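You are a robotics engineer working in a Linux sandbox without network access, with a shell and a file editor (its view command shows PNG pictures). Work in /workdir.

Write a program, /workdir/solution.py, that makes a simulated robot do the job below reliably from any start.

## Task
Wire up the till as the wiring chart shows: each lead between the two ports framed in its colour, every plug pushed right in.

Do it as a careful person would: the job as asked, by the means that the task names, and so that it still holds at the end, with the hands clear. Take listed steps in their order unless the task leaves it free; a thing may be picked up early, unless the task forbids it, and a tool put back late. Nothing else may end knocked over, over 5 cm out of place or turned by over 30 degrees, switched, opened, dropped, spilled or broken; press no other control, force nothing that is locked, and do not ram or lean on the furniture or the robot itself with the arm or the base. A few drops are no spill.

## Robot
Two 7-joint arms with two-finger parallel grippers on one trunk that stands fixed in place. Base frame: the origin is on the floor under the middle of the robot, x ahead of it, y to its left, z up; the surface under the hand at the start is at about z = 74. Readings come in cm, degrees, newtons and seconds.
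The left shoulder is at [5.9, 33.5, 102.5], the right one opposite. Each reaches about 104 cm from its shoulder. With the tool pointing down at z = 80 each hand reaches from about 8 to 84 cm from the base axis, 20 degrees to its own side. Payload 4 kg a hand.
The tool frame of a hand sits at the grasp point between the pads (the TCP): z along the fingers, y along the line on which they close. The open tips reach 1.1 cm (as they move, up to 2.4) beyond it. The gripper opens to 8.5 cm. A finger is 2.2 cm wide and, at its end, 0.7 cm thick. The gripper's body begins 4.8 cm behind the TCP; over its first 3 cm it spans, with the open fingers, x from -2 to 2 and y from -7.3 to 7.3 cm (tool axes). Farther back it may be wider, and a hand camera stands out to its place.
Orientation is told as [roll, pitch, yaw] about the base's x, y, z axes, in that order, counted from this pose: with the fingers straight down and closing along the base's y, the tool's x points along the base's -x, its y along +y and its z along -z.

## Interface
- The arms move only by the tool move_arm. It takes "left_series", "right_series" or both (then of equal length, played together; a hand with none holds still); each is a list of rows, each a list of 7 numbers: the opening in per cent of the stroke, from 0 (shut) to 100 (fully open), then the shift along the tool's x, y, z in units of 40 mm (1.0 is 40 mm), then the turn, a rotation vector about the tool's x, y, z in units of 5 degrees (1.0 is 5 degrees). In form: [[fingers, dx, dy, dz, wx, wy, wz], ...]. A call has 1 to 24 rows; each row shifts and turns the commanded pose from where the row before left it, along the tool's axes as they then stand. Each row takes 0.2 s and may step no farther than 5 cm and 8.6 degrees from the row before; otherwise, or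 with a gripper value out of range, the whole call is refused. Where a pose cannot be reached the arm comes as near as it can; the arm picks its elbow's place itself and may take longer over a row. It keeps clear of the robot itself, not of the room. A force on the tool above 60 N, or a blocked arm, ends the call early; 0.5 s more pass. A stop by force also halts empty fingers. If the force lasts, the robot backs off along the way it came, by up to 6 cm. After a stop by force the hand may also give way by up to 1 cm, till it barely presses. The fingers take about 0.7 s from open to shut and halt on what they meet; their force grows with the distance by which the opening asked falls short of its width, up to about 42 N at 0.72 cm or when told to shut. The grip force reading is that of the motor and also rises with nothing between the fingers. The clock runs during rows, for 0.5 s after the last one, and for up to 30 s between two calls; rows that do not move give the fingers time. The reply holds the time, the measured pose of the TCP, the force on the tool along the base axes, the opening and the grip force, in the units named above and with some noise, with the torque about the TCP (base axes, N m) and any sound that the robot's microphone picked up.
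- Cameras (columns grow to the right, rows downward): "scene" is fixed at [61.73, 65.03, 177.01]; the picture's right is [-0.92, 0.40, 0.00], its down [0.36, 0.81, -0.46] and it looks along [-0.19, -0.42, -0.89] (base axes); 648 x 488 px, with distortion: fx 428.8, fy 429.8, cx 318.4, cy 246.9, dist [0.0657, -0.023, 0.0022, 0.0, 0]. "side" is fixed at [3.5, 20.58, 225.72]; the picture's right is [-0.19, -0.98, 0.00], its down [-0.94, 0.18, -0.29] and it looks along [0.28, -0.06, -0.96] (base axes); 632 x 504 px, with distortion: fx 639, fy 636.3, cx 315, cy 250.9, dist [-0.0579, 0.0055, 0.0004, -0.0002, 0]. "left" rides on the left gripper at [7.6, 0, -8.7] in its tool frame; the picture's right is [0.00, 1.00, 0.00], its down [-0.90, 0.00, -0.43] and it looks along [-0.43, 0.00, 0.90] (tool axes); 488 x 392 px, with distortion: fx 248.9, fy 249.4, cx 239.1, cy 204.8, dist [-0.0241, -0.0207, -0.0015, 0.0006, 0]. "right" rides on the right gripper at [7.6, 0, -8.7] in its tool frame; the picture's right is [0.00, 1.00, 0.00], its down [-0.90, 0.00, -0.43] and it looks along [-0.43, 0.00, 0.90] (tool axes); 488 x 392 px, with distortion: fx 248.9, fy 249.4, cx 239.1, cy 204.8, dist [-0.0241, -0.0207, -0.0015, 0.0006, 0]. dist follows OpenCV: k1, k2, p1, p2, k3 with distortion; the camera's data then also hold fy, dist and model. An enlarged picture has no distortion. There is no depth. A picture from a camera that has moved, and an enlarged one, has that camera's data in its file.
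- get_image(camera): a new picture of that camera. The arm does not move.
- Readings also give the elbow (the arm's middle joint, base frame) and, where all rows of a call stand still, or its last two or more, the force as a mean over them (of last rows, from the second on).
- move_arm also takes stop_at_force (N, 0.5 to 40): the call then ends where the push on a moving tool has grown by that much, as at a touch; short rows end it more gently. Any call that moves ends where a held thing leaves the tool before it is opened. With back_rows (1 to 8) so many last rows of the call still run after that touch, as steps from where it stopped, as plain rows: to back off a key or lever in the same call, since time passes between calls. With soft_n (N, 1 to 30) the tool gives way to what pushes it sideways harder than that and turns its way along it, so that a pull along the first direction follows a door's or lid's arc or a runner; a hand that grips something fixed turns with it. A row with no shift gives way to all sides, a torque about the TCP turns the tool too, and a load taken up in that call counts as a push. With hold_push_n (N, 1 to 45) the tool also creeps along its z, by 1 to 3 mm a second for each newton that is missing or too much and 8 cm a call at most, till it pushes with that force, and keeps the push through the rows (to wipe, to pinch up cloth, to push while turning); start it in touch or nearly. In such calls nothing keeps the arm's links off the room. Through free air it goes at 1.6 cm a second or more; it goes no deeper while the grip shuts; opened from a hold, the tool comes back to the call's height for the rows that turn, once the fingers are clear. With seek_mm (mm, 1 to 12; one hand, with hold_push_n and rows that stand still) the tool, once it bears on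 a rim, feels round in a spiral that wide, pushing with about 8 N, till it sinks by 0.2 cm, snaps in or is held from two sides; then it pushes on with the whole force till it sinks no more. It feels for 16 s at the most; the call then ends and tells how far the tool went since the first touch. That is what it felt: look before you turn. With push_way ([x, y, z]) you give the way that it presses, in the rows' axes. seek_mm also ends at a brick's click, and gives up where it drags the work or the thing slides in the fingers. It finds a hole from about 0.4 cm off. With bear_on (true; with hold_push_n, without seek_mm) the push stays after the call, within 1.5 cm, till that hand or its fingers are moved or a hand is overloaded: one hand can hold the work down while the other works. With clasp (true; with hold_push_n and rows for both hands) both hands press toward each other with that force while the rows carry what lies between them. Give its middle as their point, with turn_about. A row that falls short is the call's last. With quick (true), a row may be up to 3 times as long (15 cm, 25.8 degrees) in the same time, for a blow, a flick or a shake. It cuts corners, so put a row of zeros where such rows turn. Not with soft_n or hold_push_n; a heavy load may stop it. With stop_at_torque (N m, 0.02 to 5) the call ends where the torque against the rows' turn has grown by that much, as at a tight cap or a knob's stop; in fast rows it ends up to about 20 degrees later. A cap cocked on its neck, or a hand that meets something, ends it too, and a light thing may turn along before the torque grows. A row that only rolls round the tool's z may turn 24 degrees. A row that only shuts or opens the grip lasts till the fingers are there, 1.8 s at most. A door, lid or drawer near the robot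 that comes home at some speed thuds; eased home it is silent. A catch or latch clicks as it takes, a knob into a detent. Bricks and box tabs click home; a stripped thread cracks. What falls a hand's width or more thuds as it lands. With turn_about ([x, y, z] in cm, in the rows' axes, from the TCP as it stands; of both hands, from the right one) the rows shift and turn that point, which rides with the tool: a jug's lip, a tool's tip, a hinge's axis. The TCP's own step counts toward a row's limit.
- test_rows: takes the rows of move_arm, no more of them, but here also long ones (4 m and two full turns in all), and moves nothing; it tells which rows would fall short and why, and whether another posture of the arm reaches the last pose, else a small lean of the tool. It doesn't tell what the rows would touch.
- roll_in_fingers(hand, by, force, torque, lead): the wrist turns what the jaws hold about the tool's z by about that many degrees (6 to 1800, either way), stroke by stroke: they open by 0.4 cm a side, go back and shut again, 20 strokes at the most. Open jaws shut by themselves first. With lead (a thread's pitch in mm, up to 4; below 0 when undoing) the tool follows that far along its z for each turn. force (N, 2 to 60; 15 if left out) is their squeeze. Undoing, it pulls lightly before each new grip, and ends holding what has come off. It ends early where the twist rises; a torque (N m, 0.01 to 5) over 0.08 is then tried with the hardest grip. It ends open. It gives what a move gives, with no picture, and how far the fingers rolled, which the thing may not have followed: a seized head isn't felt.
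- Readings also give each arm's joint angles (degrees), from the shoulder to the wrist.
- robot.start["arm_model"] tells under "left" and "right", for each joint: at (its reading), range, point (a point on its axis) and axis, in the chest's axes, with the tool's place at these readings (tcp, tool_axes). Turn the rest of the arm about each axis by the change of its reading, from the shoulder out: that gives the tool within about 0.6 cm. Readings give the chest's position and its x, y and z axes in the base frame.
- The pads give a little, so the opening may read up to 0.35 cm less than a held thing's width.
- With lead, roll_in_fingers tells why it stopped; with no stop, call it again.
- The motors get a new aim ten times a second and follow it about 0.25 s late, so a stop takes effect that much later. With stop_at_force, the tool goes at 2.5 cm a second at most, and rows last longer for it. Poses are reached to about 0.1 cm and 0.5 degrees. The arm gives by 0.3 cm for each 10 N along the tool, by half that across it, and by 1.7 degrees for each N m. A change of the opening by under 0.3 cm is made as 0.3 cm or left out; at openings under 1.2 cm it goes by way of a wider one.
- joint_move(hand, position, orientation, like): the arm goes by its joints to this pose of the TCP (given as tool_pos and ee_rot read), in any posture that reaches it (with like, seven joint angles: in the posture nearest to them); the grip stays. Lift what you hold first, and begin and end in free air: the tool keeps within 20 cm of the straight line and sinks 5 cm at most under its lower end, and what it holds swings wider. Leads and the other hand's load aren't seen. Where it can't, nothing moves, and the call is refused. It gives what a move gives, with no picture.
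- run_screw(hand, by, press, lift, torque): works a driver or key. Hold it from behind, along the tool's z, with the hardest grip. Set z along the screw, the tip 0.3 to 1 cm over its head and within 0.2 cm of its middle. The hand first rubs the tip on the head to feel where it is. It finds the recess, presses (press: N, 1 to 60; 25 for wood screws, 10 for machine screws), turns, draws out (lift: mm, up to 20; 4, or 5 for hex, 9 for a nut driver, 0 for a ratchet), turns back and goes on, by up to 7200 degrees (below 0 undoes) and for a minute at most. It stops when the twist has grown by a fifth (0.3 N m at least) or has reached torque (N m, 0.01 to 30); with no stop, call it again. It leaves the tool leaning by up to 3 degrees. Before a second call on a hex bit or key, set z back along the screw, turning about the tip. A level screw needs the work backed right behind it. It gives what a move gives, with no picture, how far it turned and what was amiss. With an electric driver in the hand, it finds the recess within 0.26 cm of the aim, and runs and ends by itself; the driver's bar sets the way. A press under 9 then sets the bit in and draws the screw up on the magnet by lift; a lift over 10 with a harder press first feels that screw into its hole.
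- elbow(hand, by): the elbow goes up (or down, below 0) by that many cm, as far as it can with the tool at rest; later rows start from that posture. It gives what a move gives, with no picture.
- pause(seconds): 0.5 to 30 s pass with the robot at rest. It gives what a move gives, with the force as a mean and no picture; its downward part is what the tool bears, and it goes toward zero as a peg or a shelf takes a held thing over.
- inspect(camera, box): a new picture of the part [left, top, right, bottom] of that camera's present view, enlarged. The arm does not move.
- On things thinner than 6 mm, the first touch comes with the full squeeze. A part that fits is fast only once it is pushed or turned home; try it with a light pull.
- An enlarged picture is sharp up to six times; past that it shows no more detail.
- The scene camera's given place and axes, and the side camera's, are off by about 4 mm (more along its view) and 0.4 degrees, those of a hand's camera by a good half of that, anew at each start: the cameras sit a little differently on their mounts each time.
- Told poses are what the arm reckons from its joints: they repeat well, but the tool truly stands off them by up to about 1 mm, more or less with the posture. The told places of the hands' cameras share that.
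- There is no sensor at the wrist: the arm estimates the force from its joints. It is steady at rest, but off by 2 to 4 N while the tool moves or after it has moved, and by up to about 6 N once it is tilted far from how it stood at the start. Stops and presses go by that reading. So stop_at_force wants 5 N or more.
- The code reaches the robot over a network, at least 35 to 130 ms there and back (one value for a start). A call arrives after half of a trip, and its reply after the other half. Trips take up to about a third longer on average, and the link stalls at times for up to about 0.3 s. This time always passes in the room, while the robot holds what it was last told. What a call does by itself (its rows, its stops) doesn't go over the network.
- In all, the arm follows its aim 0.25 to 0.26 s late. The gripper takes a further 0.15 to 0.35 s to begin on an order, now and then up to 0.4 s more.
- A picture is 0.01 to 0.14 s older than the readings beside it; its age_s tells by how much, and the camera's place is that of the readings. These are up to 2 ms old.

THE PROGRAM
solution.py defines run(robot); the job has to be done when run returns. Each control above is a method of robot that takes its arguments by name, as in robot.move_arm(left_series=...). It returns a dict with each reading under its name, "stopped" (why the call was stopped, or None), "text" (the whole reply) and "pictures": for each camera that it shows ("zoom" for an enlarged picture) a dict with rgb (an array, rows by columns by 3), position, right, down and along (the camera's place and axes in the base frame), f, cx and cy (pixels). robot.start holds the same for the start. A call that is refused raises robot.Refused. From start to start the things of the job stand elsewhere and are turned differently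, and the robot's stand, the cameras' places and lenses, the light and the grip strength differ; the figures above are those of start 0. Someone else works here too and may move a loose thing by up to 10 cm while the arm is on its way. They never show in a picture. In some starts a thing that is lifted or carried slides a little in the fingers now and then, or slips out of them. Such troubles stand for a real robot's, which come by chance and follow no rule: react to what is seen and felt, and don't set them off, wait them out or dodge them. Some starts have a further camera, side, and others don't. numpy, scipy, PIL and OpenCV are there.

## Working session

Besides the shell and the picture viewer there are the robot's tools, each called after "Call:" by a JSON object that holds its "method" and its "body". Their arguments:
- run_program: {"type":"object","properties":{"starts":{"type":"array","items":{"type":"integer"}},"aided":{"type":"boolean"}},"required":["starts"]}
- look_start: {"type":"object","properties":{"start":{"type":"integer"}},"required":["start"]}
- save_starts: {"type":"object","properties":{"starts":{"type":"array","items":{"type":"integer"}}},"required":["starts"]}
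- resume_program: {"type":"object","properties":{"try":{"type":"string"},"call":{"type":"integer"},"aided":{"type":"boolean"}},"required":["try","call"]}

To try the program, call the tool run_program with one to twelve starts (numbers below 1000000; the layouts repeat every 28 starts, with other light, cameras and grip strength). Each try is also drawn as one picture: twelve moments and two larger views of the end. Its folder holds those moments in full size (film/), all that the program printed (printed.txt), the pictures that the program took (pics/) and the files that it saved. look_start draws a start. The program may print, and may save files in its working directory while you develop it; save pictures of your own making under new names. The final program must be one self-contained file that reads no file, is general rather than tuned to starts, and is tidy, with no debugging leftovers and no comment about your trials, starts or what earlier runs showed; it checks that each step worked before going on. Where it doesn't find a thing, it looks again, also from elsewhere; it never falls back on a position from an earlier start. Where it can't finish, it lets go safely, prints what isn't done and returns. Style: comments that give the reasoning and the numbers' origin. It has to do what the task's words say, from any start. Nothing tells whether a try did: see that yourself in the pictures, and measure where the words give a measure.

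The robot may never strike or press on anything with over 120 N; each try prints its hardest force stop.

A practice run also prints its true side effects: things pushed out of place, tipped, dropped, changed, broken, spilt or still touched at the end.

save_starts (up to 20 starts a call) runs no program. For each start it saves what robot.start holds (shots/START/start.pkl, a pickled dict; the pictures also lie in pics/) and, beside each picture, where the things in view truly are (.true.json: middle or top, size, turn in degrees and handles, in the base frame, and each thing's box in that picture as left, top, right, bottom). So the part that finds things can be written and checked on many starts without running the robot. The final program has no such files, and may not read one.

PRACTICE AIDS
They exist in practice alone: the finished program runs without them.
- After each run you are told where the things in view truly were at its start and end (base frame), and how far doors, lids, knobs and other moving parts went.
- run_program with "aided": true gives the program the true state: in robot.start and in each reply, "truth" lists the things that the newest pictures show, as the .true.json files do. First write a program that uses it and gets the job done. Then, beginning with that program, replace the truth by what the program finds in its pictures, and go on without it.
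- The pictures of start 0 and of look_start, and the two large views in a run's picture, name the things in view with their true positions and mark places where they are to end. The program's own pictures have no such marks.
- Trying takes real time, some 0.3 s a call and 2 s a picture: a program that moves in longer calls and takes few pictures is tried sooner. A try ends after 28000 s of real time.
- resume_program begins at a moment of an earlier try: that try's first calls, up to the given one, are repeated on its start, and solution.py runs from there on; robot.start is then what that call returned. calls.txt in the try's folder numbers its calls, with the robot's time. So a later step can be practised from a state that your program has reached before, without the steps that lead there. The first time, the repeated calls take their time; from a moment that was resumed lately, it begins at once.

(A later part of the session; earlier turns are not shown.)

View /workdir/view/a.png

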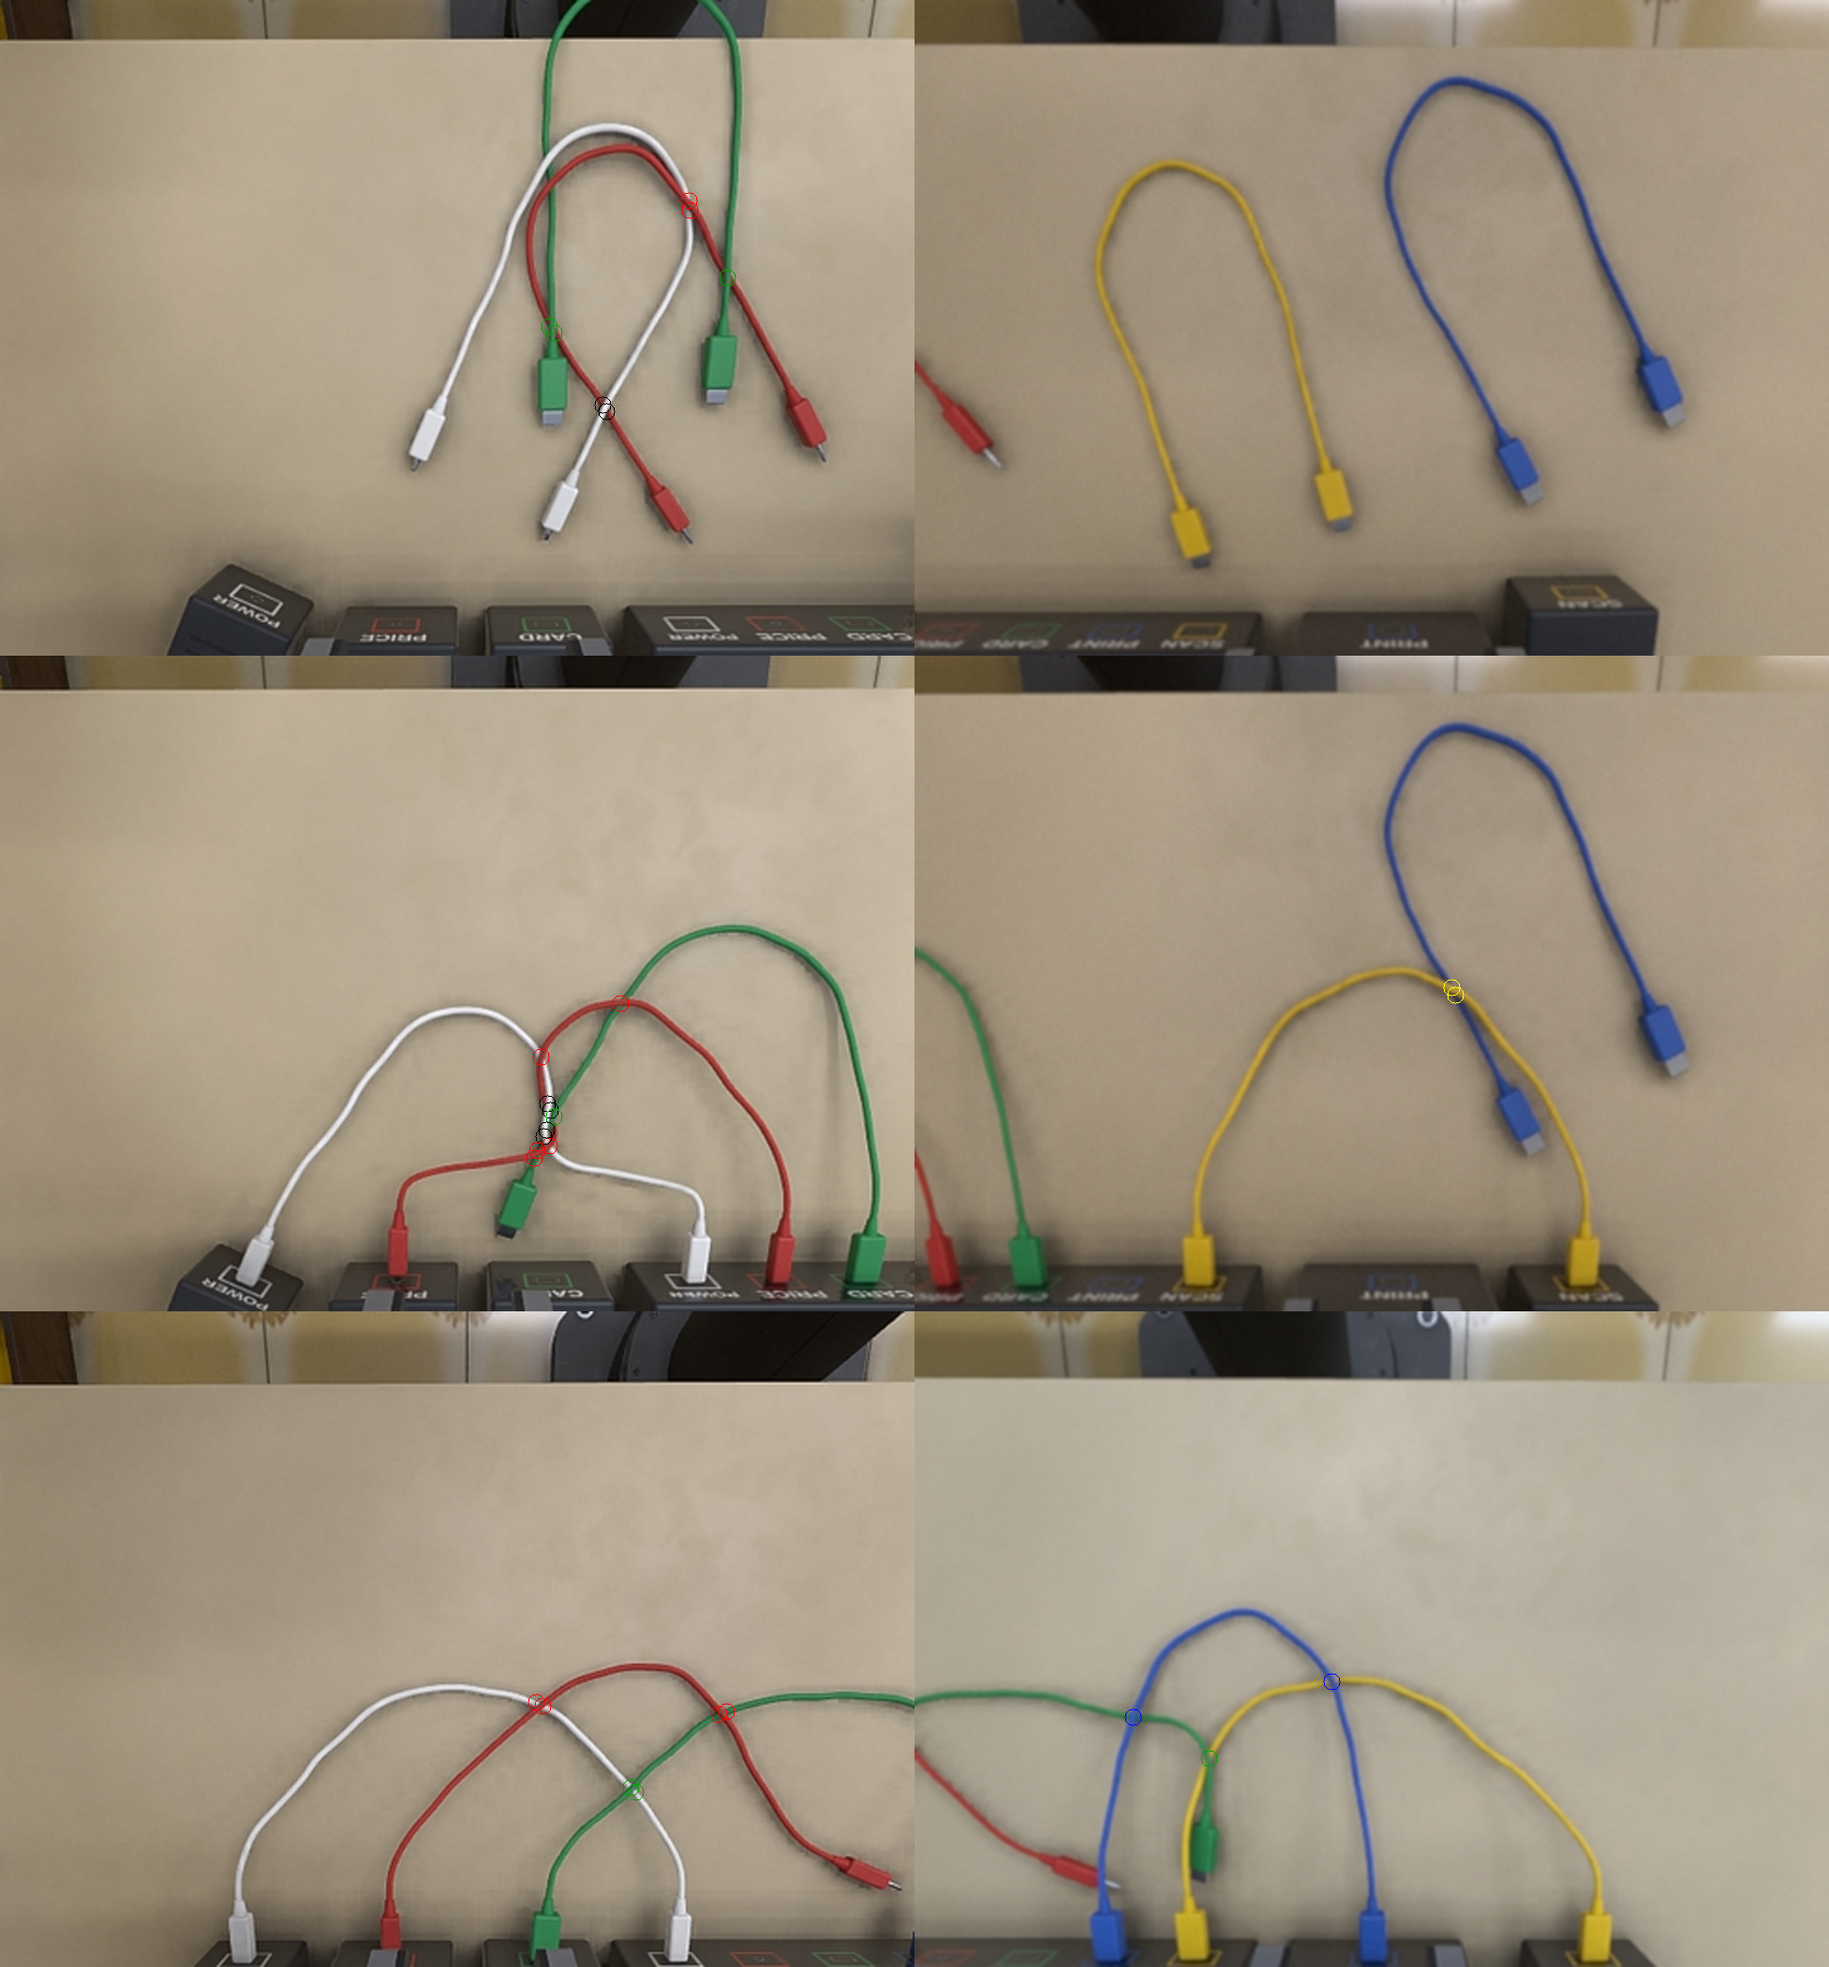

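```bash
cd /workdir && wc -l src/*.py && cat src/a_vision.py
```

```text
  583 src/a_vision.py
  185 src/b_hand.py
  204 src/c_bench.py
  520 src/d_job.py
   54 src/z_dev.py
 1546 total
"""Wire up the till: five leads, ten plugs, each into a port framed in its colour.

Lengths are in cm, angles in degrees and forces in N; places are in the base frame.
"""
from contextlib import suppress
from dataclasses import dataclass
from itertools import product

import cv2
import numpy as np
from scipy import ndimage
from scipy.spatial.transform import Rotation

# ---------------------------------------------------------------- the things


@dataclass(frozen=True)
class Kind:
    """A lead's plug and the socket that takes it."""
    width: float    # of the plug's body, as it lies
    height: float
    tip: float      # length of the metal part
    socket: tuple   # half width and half height of the grey line round the socket
    round: bool


# Sizes of the parts, measured in enlarged pictures.
KINDS = {
    'white': Kind(1.3, 1.3, 1.0, (0.355, 0.355), True),
    'red': Kind(1.2, 1.2, 1.4, (0.255, 0.255), True),
    'green': Kind(1.8, 1.1, 0.9, (0.69, 0.315), False),
    'blue': Kind(1.7, 1.4, 1.3, (0.68, 0.49), False),
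    'yellow': Kind(1.8, 1.1, 0.9, (0.69, 0.315), False),
}
BODY = 3.2          # length of every plug's body
ROUNDING = 0.2      # radius of its edges
SLEEVE = 1.0        # length of the cone between body and cord
FRAME = (1.4, 1.1)  # half width and half height of a port's frame, to the middle of the line
PORT_HEIGHT = 4.0   # of every socket's middle over the table
UP = np.array([0.0, 0.0, 1.0])


def turned(roll, pitch, yaw):
    return Rotation.from_euler('xyz', [roll, pitch, yaw], degrees=True).as_matrix()


def heading(yaw):
    return np.array([np.cos(np.radians(yaw)), np.sin(np.radians(yaw)), 0.0])


def wrapped(angle):
    return (angle + 180.0) % 360.0 - 180.0


def yaw_of(way):
    return np.degrees(np.arctan2(way[1], way[0]))


def backed(pose, by, up=0.0):
    """The pose drawn back along its own heading, and raised."""
    return pose + np.r_[up * UP - by * heading(pose[5]), 0, 0, 0]


def placed(pose, points):
    """Points of a thing in the base frame; a pose is [x, y, z, roll, pitch, yaw]."""
    return np.asarray(points) @ turned(*pose[3:]).T + pose[:3]


# ---------------------------------------------------------------- pictures


class View:
    """A picture with its camera. `shift` corrects the camera's told place."""

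    def __init__(self, picture, shift=0.0):
        self.rgb = np.asarray(picture['rgb'], np.float32)
        self.origin = np.asarray(picture['position'], float) + shift
        self.axes = np.array([picture['right'], picture['down'], picture['along']], float)
        self.focal = np.array([picture['f'], picture.get('fy', picture['f'])], float)
        self.centre = np.array([picture['cx'], picture['cy']], float)
        self.dist = picture.get('dist')

    def project(self, points):
        """Pixels of points; those behind the camera or far aside get -1000."""
        local = (np.asarray(points) - self.origin) @ self.axes.T
        depth = np.maximum(local[..., 2], 1e-3)
        x, y = local[..., 0] / depth, local[..., 1] / depth
        r2 = x * x + y * y
        if self.dist is not None:
            k1, k2, p1, p2 = self.dist[:4]
            gain = 1 + k1 * r2 + k2 * r2 * r2
            x, y = (x * gain + 2 * p1 * x * y + p2 * (r2 + 2 * x * x),
                    y * gain + 2 * p2 * x * y + p1 * (r2 + 2 * y * y))
        pixels = np.stack([x, y], -1) * self.focal + self.centre
        # The lens model folds back on itself well outside the picture's corners.
        return np.where((r2 < 2.5)[..., None], pixels, -1000.0)

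    def scale(self, points):
        """Pixels to the cm at these points."""
        return self.focal[0] / ((np.asarray(points) - self.origin) @ self.axes[2])

    def shows(self, pixels, margin=1):
        rows, columns = self.rgb.shape[:2]
        u, v = pixels[..., 0], pixels[..., 1]
        return (u >= margin) & (u < columns - 1 - margin) & (v >= margin) & (v < rows - 1 - margin)


def read(image, pixels):
    """The image's values at fractional pixels, 0 outside it."""
    return ndimage.map_coordinates(image, [pixels[..., 1], pixels[..., 0]], order=1)


def fit(view, pose, slack, outline, locate, reaches):
    """Move a thing's pose till its outline lies on what the picture shows.

    outline(pose) gives points of the thing, the way across the line at each (in the picture)
    and how far out from the point the line lies. locate(pixels, ways, scales, reach) tells by
    how many pixels the line is really off, or nan. `slack` tells how far each of the pose's six
    numbers is likely to be off; 0 holds it. Returns the pose and, for each point, whether it
    was found within 0.04 cm of its place.
    """
    prior, slack = np.array(pose, float), np.asarray(slack, float)
    pose, free = prior.copy(), np.flatnonzero(slack)
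    for reach in reaches:
        points, ways, radii = outline(pose)
        scales = view.scale(placed(pose, points))
        pixels = view.project(placed(pose, points)) + ways * (radii * scales)[:, None]
        offsets = locate(pixels, ways, scales, reach)
        found = np.isfinite(offsets) & view.shows(pixels, 2)
        seen = (pixels * ways).sum(1) + np.where(found, offsets, 0.0)

        def misses(trial):
            there = placed(trial, points)
            return (seen - (view.project(there) * ways).sum(1)) / scales - radii * view.scale(there) / scales

        for step in range(8):
            miss = misses(pose)
            slope = np.stack([(miss - misses(pose + 1e-3 * np.eye(6)[i])) / 1e-3 for i in free], 1)
            # Cauchy weights, narrowed step by step, so that stray edges lose their say.
            width = max(0.02, reach * 0.6 ** step)
            weight = found / (1 + (miss / width) ** 2) / 0.04 ** 2
            pull = slack[free] ** -2.0
            pose[free] += np.linalg.solve(slope.T @ (slope * weight[:, None]) + np.diag(pull),
                                          slope.T @ (weight * miss) + pull * (prior - pose)[free])
    return pose, found & (np.abs(misses(pose)) < 0.04)


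def across(view, pose, points, tangents):
    """Unit vectors in the picture, square to the lines through these points."""
    run = view.project(placed(pose, points + 0.01 * tangents)) - view.project(placed(pose, points))
    return run[:, ::-1] * [1, -1] / (np.linalg.norm(run, axis=1, keepdims=True) + 1e-9)


def peaks(response, least):
    """A `locate` for fit(): the middle of the strongest response(pixels, ways, scales) in reach."""
    def locate(pixels, ways, scales, reach):
        ticks = np.arange(-reach - 0.15, reach + 0.151, 0.01)
        steps = ticks * scales[:, None]
        profile = response(pixels[:, None] + steps[..., None] * ways[:, None], ways[:, None], scales[:, None])
        best = np.where(np.abs(ticks) <= reach, profile, -np.inf).argmax(1)[:, None]
        top = np.take_along_axis(profile, best, 1)
        over = profile - top / 2
        dips = np.cumsum(over <= 0, 1)
        hump = np.maximum(over, 0) * (dips == np.take_along_axis(dips, best, 1)) + 1e-12
        return np.where(top[:, 0] > least, (hump * steps).sum(1) / hump.sum(1), np.nan)
    return locate


def falling(image):
    """Response to an edge where the image falls, going outward."""
    smooth = cv2.GaussianBlur(image, (0, 0), 1.0)
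    return lambda pixels, ways, scales: read(smooth, pixels - ways) - read(smooth, pixels + ways)


def ridge(image, scale):
    """Response to a light line up to 0.2 cm wide: how far it stands over both its sides."""
    smooth = cv2.GaussianBlur(image, (0, 0), max(0.5, 0.045 * scale))

    def response(pixels, ways, scales):
        aside = ways * np.maximum(0.17 * scales, 2.0)[..., None]
        left, middle, right = (read(smooth, pixels + k * aside) for k in (-1, 0, 1))
        return middle - np.maximum(left, right)
    return response


# ---------------------------------------------------------------- colours


def table_colour(view, table):
    """The table's colour in this picture: most of what lies short of the devices is table."""
    x, y = np.meshgrid(np.arange(-4.0, 14.0, 0.5), np.arange(-20.0, 20.0, 0.5))
    pixels = view.project(np.stack([x + view.origin[0], y + view.origin[1], 0 * x + table], -1))
    u, v = pixels[view.shows(pixels)].astype(int).T
    colours = view.rgb[v, u]
    return np.median(colours[colours[:, 1] > 0.6 * np.percentile(colours[:, 1], 80)], axis=0)


def tints(rgb, white):
    """Red and blue over green, as logarithms, against a reference colour.

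    Taking them against the table's colour cancels the camera's colour cast and exposure.
    The 8 keeps the grain of dark pixels from passing for colour.
    """
    logs = np.log((rgb + 8.0) / (white + 8.0))
    return logs[..., 0] - logs[..., 1], logs[..., 2] - logs[..., 1]


def lead_colours(view, white):
    """For each lead, an image that is about 1 where a pixel has its colour and 0 elsewhere.

    Tints of the leads against the table (red, blue): white -0.08, 0.17; red 0.84, 0.13;
    green -0.91, -0.27; blue -0.48, 0.71; yellow 0.08, -1.0.
    """
    rgb = cv2.GaussianBlur(view.rgb, (0, 0), 0.8)
    # The lamp's sheen tints the table a third as much as the white lead, so each pixel is set
    # against the bare table around it; `white` stands in where there is none.
    bare = ((np.hypot(*tints(rgb, white)) < 0.11) & ((rgb / white).max(-1) > 0.55)).astype(np.float32)[..., None]
    white = (cv2.blur(rgb * bare, (61, 61)) + 0.02 * white) / (cv2.blur(bare, (61, 61))[..., None] + 0.02)
    red, blue = tints(rgb, white)
    light = (rgb / white).max(-1)
    scores = {
        'white': np.minimum((blue - 0.3 * red) / 0.19, (light - 0.45) / 0.4),
        'red': red / 0.84,
        'green': (-red - 1.2 * np.maximum(blue, 0)) / 0.9,
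        'blue': np.minimum(-red / 0.4, blue / 0.75),
        'yellow': -blue - 0.5 * np.maximum(-red, 0),
    }
    coloured = np.max([scores[c] for c in scores if c != 'white'], axis=0)
    scores['white'] = np.minimum(scores['white'], 2.0 - 4.0 * ndimage.maximum_filter(coloured, 3))
    return {colour: np.clip(score, 0, 1).astype(np.float32) for colour, score in scores.items()}


class Sight:
    """A hand's picture, sorted into the leads' colours."""

    def __init__(self, view, white):
        self.view, self.masks = view, lead_colours(view, white)

    def sees(self, points):
        """Whether points are in the picture and above the finger tips, which begin 4 degrees under its axis."""
        local = (points - self.view.origin) @ self.view.axes.T
        return self.view.shows(self.view.project(points), 3) & (local[..., 1] < 0.07 * local[..., 2])

    def amount(self, colours, points):
        """How strongly any of these colours shows at each point."""
        pixels = self.view.project(points)
        return np.max([read(self.masks[colour], pixels) for colour in colours], axis=0)


class Overview:
    """Several sights, read as one."""

    def __init__(self, sights):
        self.sights = sights

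    def sees(self, points):
        return np.any([sight.sees(points) for sight in self.sights], axis=0)

    def amount(self, colours, points):
        """As a Sight's, each point taken from the nearest camera that sees it."""
        ranges = np.array([np.where(sight.sees(points), np.linalg.norm(points - sight.view.origin, axis=-1), np.inf)
                           for sight in self.sights])
        amounts = np.array([sight.amount(colours, points) for sight in self.sights]) * np.isfinite(ranges)
        return np.take_along_axis(amounts, ranges.argmin(0)[None], 0)[0]


def other_than(colour):
    """The other leads' colours. A blue lead's blurred rim looks white, so there white is left out."""
    return [other for other in KINDS if other != colour and (colour, other) != ('blue', 'white')]


# ---------------------------------------------------------------- ports
# A port's pose: its middle on the device's face, with x pointing into the device.


def rectangle(half_width, half_height, count):
    """Points and tangents on the four sides, `count` to a side, corners left out."""
    t = np.linspace(-0.75, 0.75, count)
    zero, one = 0 * t, 0 * t + 1
    points = [np.stack([zero, t * half_width, s * one * half_height], 1) for s in (1, -1)]
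    points += [np.stack([zero, s * one * half_width, t * half_height], 1) for s in (1, -1)]
    return np.concatenate(points), np.repeat([[0.0, 1.0, 0.0], [0.0, 0.0, 1.0]], 2 * count, axis=0)


def socket_line(kind):
    if not kind.round:
        return rectangle(*kind.socket, 8)
    angle = np.linspace(0, 2 * np.pi, 32, endpoint=False)
    cos, sin = np.cos(angle), np.sin(angle)
    return kind.socket[0] * np.stack([0 * cos, cos, sin], 1), np.stack([0 * cos, -sin, cos], 1)


def line_match(view, response, pose, lines, shifts):
    """How well each point of the lines lies on a light line, for each shift of the pose."""
    points, tangents = lines
    there = placed(pose, points)
    ways = across(view, pose, points, tangents)
    return np.maximum(response(view.project(there + shifts[:, None]), ways, view.scale(there)), 0)


def frame_colour(view, pose, white):
    """The colour of a frame, from what its line adds to the face around it."""
    def mean(grow):
        pixels = view.project(placed(pose, rectangle(FRAME[0] + grow, FRAME[1] + grow, 8)[0]))
        return np.median([read(view.rgb[..., c], pixels) for c in range(3)], axis=1)
    added = np.maximum(mean(0.0) - 0.7 * mean(-0.35), 0) / white
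    typical = {'white': (1, 1.1, 1.3), 'red': (1, 0.15, 0.1), 'green': (0.2, 1, 0.45),
               'blue': (0.05, 0.3, 1), 'yellow': (1, 0.85, 0)}
    return max(typical, key=lambda c: added @ typical[c] / np.linalg.norm(typical[c]))


def find_frames(view, table, white, x_range, y_range):
    """Rough poses and scores of the port frames in a region, the clearest first.

    All ports are at one height, so a frame is tried at each place on that level, at several
    turns. Its score is that of its weakest side, which lettering and keys can't fake.
    """
    value = view.rgb.max(-1) / white.max()
    x, y = np.meshgrid(np.arange(*x_range, 0.15), np.arange(*y_range, 0.1), indexing='ij')
    places = np.stack([x, y, 0 * x + table + PORT_HEIGHT], -1)
    pixels = view.project(places)
    # A frame stands on a dark face, and the lightest pixel near its middle is on its line.
    dark = read(cv2.blur(value, (9, 9)), pixels) < 0.55
    best, turn = np.zeros(x.shape), np.zeros(x.shape)
    for strip in np.array_split(np.arange(x.shape[1]), max(1, x.shape[1] // 60)):
        where = np.zeros(x.shape, bool)
        where[:, strip] = (dark & view.shows(pixels, 5))[:, strip]
        if not where.any():
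            continue
        middle = places[where].mean(0)
        response = ridge(value, view.scale(middle))
        for yaw in range(-24, 25, 8):
            match = line_match(view, response, np.r_[middle, 0, 0, yaw], rectangle(*FRAME, 4), places[where] - middle)
            score = np.sqrt(match).reshape(-1, 4, 4).mean(2).min(1)
            turn[where] = np.where(score > best[where], yaw, turn[where])
            best[where] = np.maximum(score, best[where])
    # Frames are 3 cm wide, so two of them are never nearer than that.
    tops = (best == ndimage.maximum_filter(best, (41, 55))) & (best > 0.08)
    order = np.argsort(-best[tops])
    return [(np.r_[place, 0, 0, yaw], score) for place, yaw, score
            in zip(places[tops][order], turn[tops][order], best[tops][order])]


def fit_port(view, pose, kind, slack, part=1.0, search=(0.6, 0.5)):
    """A port's exact pose from an enlarged picture, and the share of its lines that was seen.

    `part` below 1 uses the socket and only the middle of the frame's top and bottom, which is
    what shows between the fingers. Without a kind, the frame alone is used.
    """
    points, tangents = rectangle(*FRAME, 12)
    if part < 1:
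        points, tangents = points[:24] * [1, part, 1], tangents[:24]
    if kind:
        points, tangents = (np.concatenate(pair) for pair in zip((points, tangents), socket_line(kind)))
    value = view.rgb.max(-1)
    value = value / (np.median(read(value, view.project(placed(pose, points)))) + 30)
    response = ridge(value, view.scale(pose[:3]))
    depth, side = np.meshgrid(np.arange(-search[0], search[0], 0.06), np.arange(-search[1], search[1], 0.04))
    shifts = np.stack([depth.ravel(), side.ravel(), 0 * side.ravel()], 1) @ turned(*pose[3:]).T
    match = np.sqrt(line_match(view, response, pose, (points, tangents), shifts)).mean(1)
    start = pose + np.r_[shifts[match.argmax()], 0, 0, 0]

    pose, seen = fit(view, start, slack, lambda p: (points, across(view, p, points, tangents), np.zeros(len(points))),
                     peaks(response, 0.04), (0.25, 0.12, 0.08))
    return pose, seen.mean()


# ---------------------------------------------------------------- fingers

CHECK_OPENING = 50  # per cent, at which the fingers serve as a target for the camera
PAD = 1.1           # half a finger's width
TIP_FLAT = 0.88     # half the width of its end, between the rounded corners
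TIP_AT_CHECK = 2.33 # of the finger tips beyond the TCP at that opening


def camera_error(view, tool, gap):
    """How far a hand's camera sits from its told place, in the tool's axes, or None.

    The fingers are where the joints say, so whatever shift puts their outline on the picture is
    the camera's. Their inner faces and tips stand dark against the table.
    """
    t = np.linspace(0, 1, 10)[:, None]
    points, tangents = [], []
    for side in (1, -1):
        y = side * gap / 2
        for start, end in (([TIP_FLAT, y + side * 0.55, TIP_AT_CHECK], [TIP_FLAT, y + side * 0.15, TIP_AT_CHECK]),
                           ([0.5, y, TIP_AT_CHECK], [-0.4, y, TIP_AT_CHECK]),
                           ([-PAD, y, TIP_AT_CHECK - 0.8], [-PAD, y, TIP_AT_CHECK - 2.2])):
            points.append(start + t * np.subtract(end, start))
            tangents.append(0 * t + side * np.subtract(start, end))
    points, tangents = np.concatenate(points), np.concatenate(tangents)
    ways = across(view, tool, points, tangents)
    darkness = -np.log(view.rgb[..., 0] + 40)
    edge = falling(darkness)
    # The mount is off by a few mm, which is many pixels here: try a grid first.
    grid = np.mgrid[-0.7:0.71:0.05, -0.7:0.71:0.05, -0.6:0.61:0.15].reshape(3, -1).T @ view.axes
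    pixels = view.project(placed(tool, points) + grid[:, None])
    contrast = read(darkness, pixels - 4 * ways) - read(darkness, pixels + 4 * ways)
    start = tool + np.r_[grid[np.clip(contrast, 0, 0.25).mean(1).argmax()], 0, 0, 0]
    pose, seen = fit(view, start, (1, 1, 1, 0, 0, 0), lambda p: (points, ways, np.zeros(len(points))),
                     peaks(edge, 0.04), (0.15, 0.08))
    if seen.reshape(6, -1).mean(1).min() < 0.3 or seen.mean() < 0.6:
        return None
    return (tool - pose)[:3] @ turned(*tool[3:])


# ---------------------------------------------------------------- plugs
# A plug's pose: the middle of its body's front, with x along the tip.


def flat(along, aside):
    """A grid of points in a plug's middle plane."""
    return np.array([[x, y, 0.0] for x in along for y in aside])


def find_plugs(sight, colour, table, places):
    """Rough poses and scores of the plugs lying at any of these places, the clearest first.

    A plug is a block of its colour with none of it on either side, and a cord at one end only.
    """
    view, kind, mask = sight.view, KINDS[colour], sight.masks[colour]
    places = np.c_[places, np.full(len(places), table + kind.height / 2)]
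    thick = cv2.GaussianBlur(mask, (0, 0), 0.25 * view.focal[0] / (view.origin[2] - table))
    places = places[(read(thick, view.project(places)) > 0.5) & sight.sees(places)]
    if not len(places):
        return []
    length = np.linspace(-1.3, 1.3, 6)
    parts = (flat(length, (-0.33 * kind.width, 0, 0.33 * kind.width)),
             flat(length, (-kind.width / 2 - 0.55, kind.width / 2 + 0.55)),
             flat((-2.1, -2.5, -2.9, -3.3), (0,)),
             flat((2.3, 2.8, 3.3), (0,)))
    yaws = np.arange(-180, 180, 6.0)
    scores = []
    for yaw in yaws:
        body, flanks, cord, ahead = (read(mask, view.project(places[:, None] + part @ turned(0, 0, yaw).T)).mean(1)
                                     for part in parts)
        scores.append((body - 0.6 * flanks + 0.25 * (cord - ahead)) * (body > 0.55))
    best, turn = np.max(scores, 0), yaws[np.argmax(scores, 0)]
    found = []
    while best.max() > 0.6:
        i = best.argmax()
        axes = turned(0, 0, turn[i])
        # Metal tips and the rims of blue things are tinted like the white lead, but darker.
        body, flanks = (read(view.rgb[..., 0], view.project(places[i] + part @ axes.T)) for part in parts[:2])
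        if colour != 'white' or np.percentile(body, 70) > 0.85 * np.median(flanks):
            # Where other things lie about the plug, only following the cord tells its front from its rear.
            ways = [backed(np.r_[places[i], 0, 0, wrapped(turn[i] + flip)], -BODY / 2) for flip in (0, 180)]
            cords = [sight.amount([colour], trace_cord(sight, colour, way, table, 5.0)).sum() for way in ways]
            found.append((ways[int(cords[1] > cords[0] + 1.0)], best[i]))
        apart = np.abs((places - places[i]) @ axes)
        best[(apart[:, 0] < 4.0) & (apart[:, 1] < kind.width * 0.9)] = 0
    return found


def plug_corners(kind):
    """Centres of the eight balls whose hull is the plug's body."""
    y, z = kind.width / 2 - ROUNDING, kind.height / 2 - ROUNDING
    return np.array([[x, sy * y, sz * z] for x in (-ROUNDING, ROUNDING - BODY) for sy in (1, -1) for sz in (1, -1)])


def plug_outline(view, pose, kind):
    """Points along the silhouette of a plug's body and sleeve, as fit() wants them."""
    corners = plug_corners(kind)
    pixels = view.project(placed(pose, corners))
    ring = cv2.convexHull(pixels.astype(np.float32), returnPoints=False).ravel()
    points, tangents = [], []
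    for a, b in zip(corners[ring], corners[np.roll(ring, -1)]):
        count = max(2, int(np.linalg.norm(b - a) / 0.12))
        points.append(a + np.linspace(0, 1, count)[:, None] * (b - a))
        tangents.append(np.tile(b - a, (count, 1)))
    points, tangents = np.concatenate(points), np.concatenate(tangents)
    # The sleeve covers the middle of the rear edge.
    keep = (points[:, 0] > 0.3 - BODY) | (np.abs(points[:, 1]) > 0.45)
    points, tangents = points[keep], tangents[keep]
    ways = across(view, pose, points, tangents)
    ways *= np.sign(((view.project(placed(pose, points)) - pixels.mean(0)) * ways).sum(1))[:, None]
    # The sleeve narrows from 0.8 to 0.55 cm, and its end is a step down to the cord.
    back = np.linspace(0.6, 0.9, 4)
    axis = np.tile(flat(-BODY - back * SLEEVE, (0,)), (2, 1))
    sides = across(view, pose, axis, np.repeat([[1.0, 0, 0], [-1.0, 0, 0]], len(back), axis=0))
    return (np.concatenate([points, axis]), np.concatenate([ways, sides]),
            np.concatenate([np.full(len(points), ROUNDING), np.tile(0.4 - 0.125 * back, 2)]))


def fit_plug(sight, colour, pose, slack, reaches=(0.4, 0.2, 0.1)):
    """A plug's exact pose from its silhouette, and the share of the silhouette that fits."""
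    pose, seen = fit(sight.view, pose, slack, lambda p: plug_outline(sight.view, p, KINDS[colour]),
                     peaks(falling(sight.masks[colour]), 0.08), reaches)
    return pose, seen.mean()


# ---------------------------------------------------------------- cords

CORD = 0.4          # its thickness
CORD_LENGTH = 48.0  # from sleeve to sleeve
CORD_STEP = 0.5     # between the points of a traced cord


def trace_cord(sight, colour, plug, table, most=CORD_LENGTH):
    """Points along the cord from a plug's sleeve on, as far as it shows.

    Many guesses creep along at once. Each gains on the lead's colour, holds its own under
    another cord and loses on bare table and in bends.
    """
    bends = np.radians([-16, -9, -4, 0, 4, 9, 16])
    starts = placed(plug, flat([-BODY - SLEEVE], (-0.3, 0, 0.3)))
    paths, angles, scores = starts[:, None], np.full(3, np.radians(plug[5] + 180)), np.zeros(3)
    best, best_score = paths[1], 0.0
    for length in np.arange(CORD_STEP, most, CORD_STEP):
        angle = (angles[:, None] + bends).ravel()
        parent = np.repeat(np.arange(len(paths)), len(bends))
        points = paths[parent, -1] + CORD_STEP * np.stack([np.cos(angle), np.sin(angle), 0 * angle], 1)
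        # From a seated plug the cord sinks to the table within 12 cm.
        points[:, 2] = table + CORD / 2 + (plug[2] - table - CORD / 2) * np.cos(np.pi / 2 * min(length / 12, 1)) ** 2
        shown = np.maximum(sight.amount([colour], points) - 0.2, 0.15 * sight.amount(other_than(colour), points) - 0.2)
        score = scores[parent] + np.where(sight.sees(points), shown, -0.2) - np.tile(2 * bends ** 2, len(paths))
        order = np.argsort(-score)
        cells = np.round(np.c_[points[order, :2] / 0.15, angle[order] / 0.1])
        keep = order[np.sort(np.unique(cells, axis=0, return_index=True)[1])][:120]
        paths, angles, scores = np.concatenate([paths[parent[keep]], points[keep, None]], 1), angle[keep], score[keep]
        if scores[0] > best_score:
            best, best_score = paths[0], scores[0]
        elif scores[0] < best_score - 2.5:
            break
    return best


def lying_over(sight, colour, cord):
    """For each lead that lies across a traced cord, the lengths along the cord at which it does.

    The upper cord's colour runs unbroken over the whole width of the lower one.
    """
    steps = np.arange(0, len(cord) - 1, 0.2)
    points = np.stack([np.interp(steps, np.arange(len(cord)), column) for column in cord.T], 1)
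    if len(points) < 2:
        return {}
    aside = np.cross(UP, np.gradient(points, axis=0)) / (0.2 * CORD_STEP)
    lanes = points + np.array([-0.2, -0.1, 0, 0.1, 0.2])[:, None, None] * aside
    own = sight.amount([colour], lanes)
    over = {other: (sight.amount([other], lanes) - own).min(0) for other in other_than(colour)}
    return {other: CORD_STEP * steps[lead > 0.15] for other, lead in over.items() if (lead > 0.15).any()}


def find_cord(sight, colour, pose):
    """The straight piece of cord nearest to a pose on it, or None."""
    piece = flat(np.linspace(-1.5, 1.5, 13), (-0.17, 0, 0.17))
    aside = np.arange(-2.5, 2.5, 0.04)
    shifts = flat([0], aside) @ turned(*pose[3:]).T
    yaws = pose[5] + np.arange(-30, 31, 3)
    scores = np.array([sight.amount([colour], placed(np.r_[pose[:5], yaw], piece) + shifts[:, None]).mean(1)
                       for yaw in yaws])
    scores = ndimage.gaussian_filter(scores, (1, 2)) - 0.05 * np.abs(aside)
    i, j = np.unravel_index(scores.argmax(), scores.shape)
    return np.r_[pose[:3] + shifts[j], 0, 0, yaws[i]] if scores[i, j] > 0.35 else None


def crowding(sight, colour, pose, back, width, close=False):
    """The share of the fingers' room that other things take up, `back` behind a pose on a lead.

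    That room is a strip on each side, as high as a cord may hang, and what lies between them.
    Only a `close` picture, taken along the lead, can tell the lead's own cord from the piece held.
    """
    along = -back + np.arange(-1.3, 1.31, 0.1)
    aside = width / 2 + np.arange(0.1, 1.31, 0.1)
    strips = flat(along, np.r_[aside, -aside])
    room = [strips + height * UP for height in (-0.2, 1.0, 2.2)]
    room.append(flat(along, np.arange(-0.5, 0.51, 0.1) * width) + 0.4 * UP)
    share = np.mean(sight.amount(other_than(colour), placed(pose, np.concatenate(room))) > 0.5)
    if close:
        outer = strips[np.abs(strips[:, 1]) > width / 2 + 0.45]
        share += 0.5 * np.mean(sight.amount([colour], placed(pose, outer)) > 0.5)
    return share


def covered(sight, colour, pose):
    """The share of a plug's top and sleeve that another lead hides."""
    kind = KINDS[colour]
    top = flat(np.arange(0.3 - BODY, -0.3, 0.1), np.linspace(-0.35, 0.35, 9) * kind.width) + kind.height / 2 * UP
    points = placed(pose, np.r_[top, flat(np.arange(-BODY - SLEEVE, -BODY, 0.1), (-0.15, 0, 0.15))])
    # Sheen can pass for white, so a white cord counts only where the plug's own colour is gone.
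    coloured = sight.amount([other for other in other_than(colour) if other != 'white'], points) > 0.5
    white = (sight.amount(['white'], points) > 0.4) & (sight.amount([colour], points) < 0.25)
    return np.mean(coloured | white)
```

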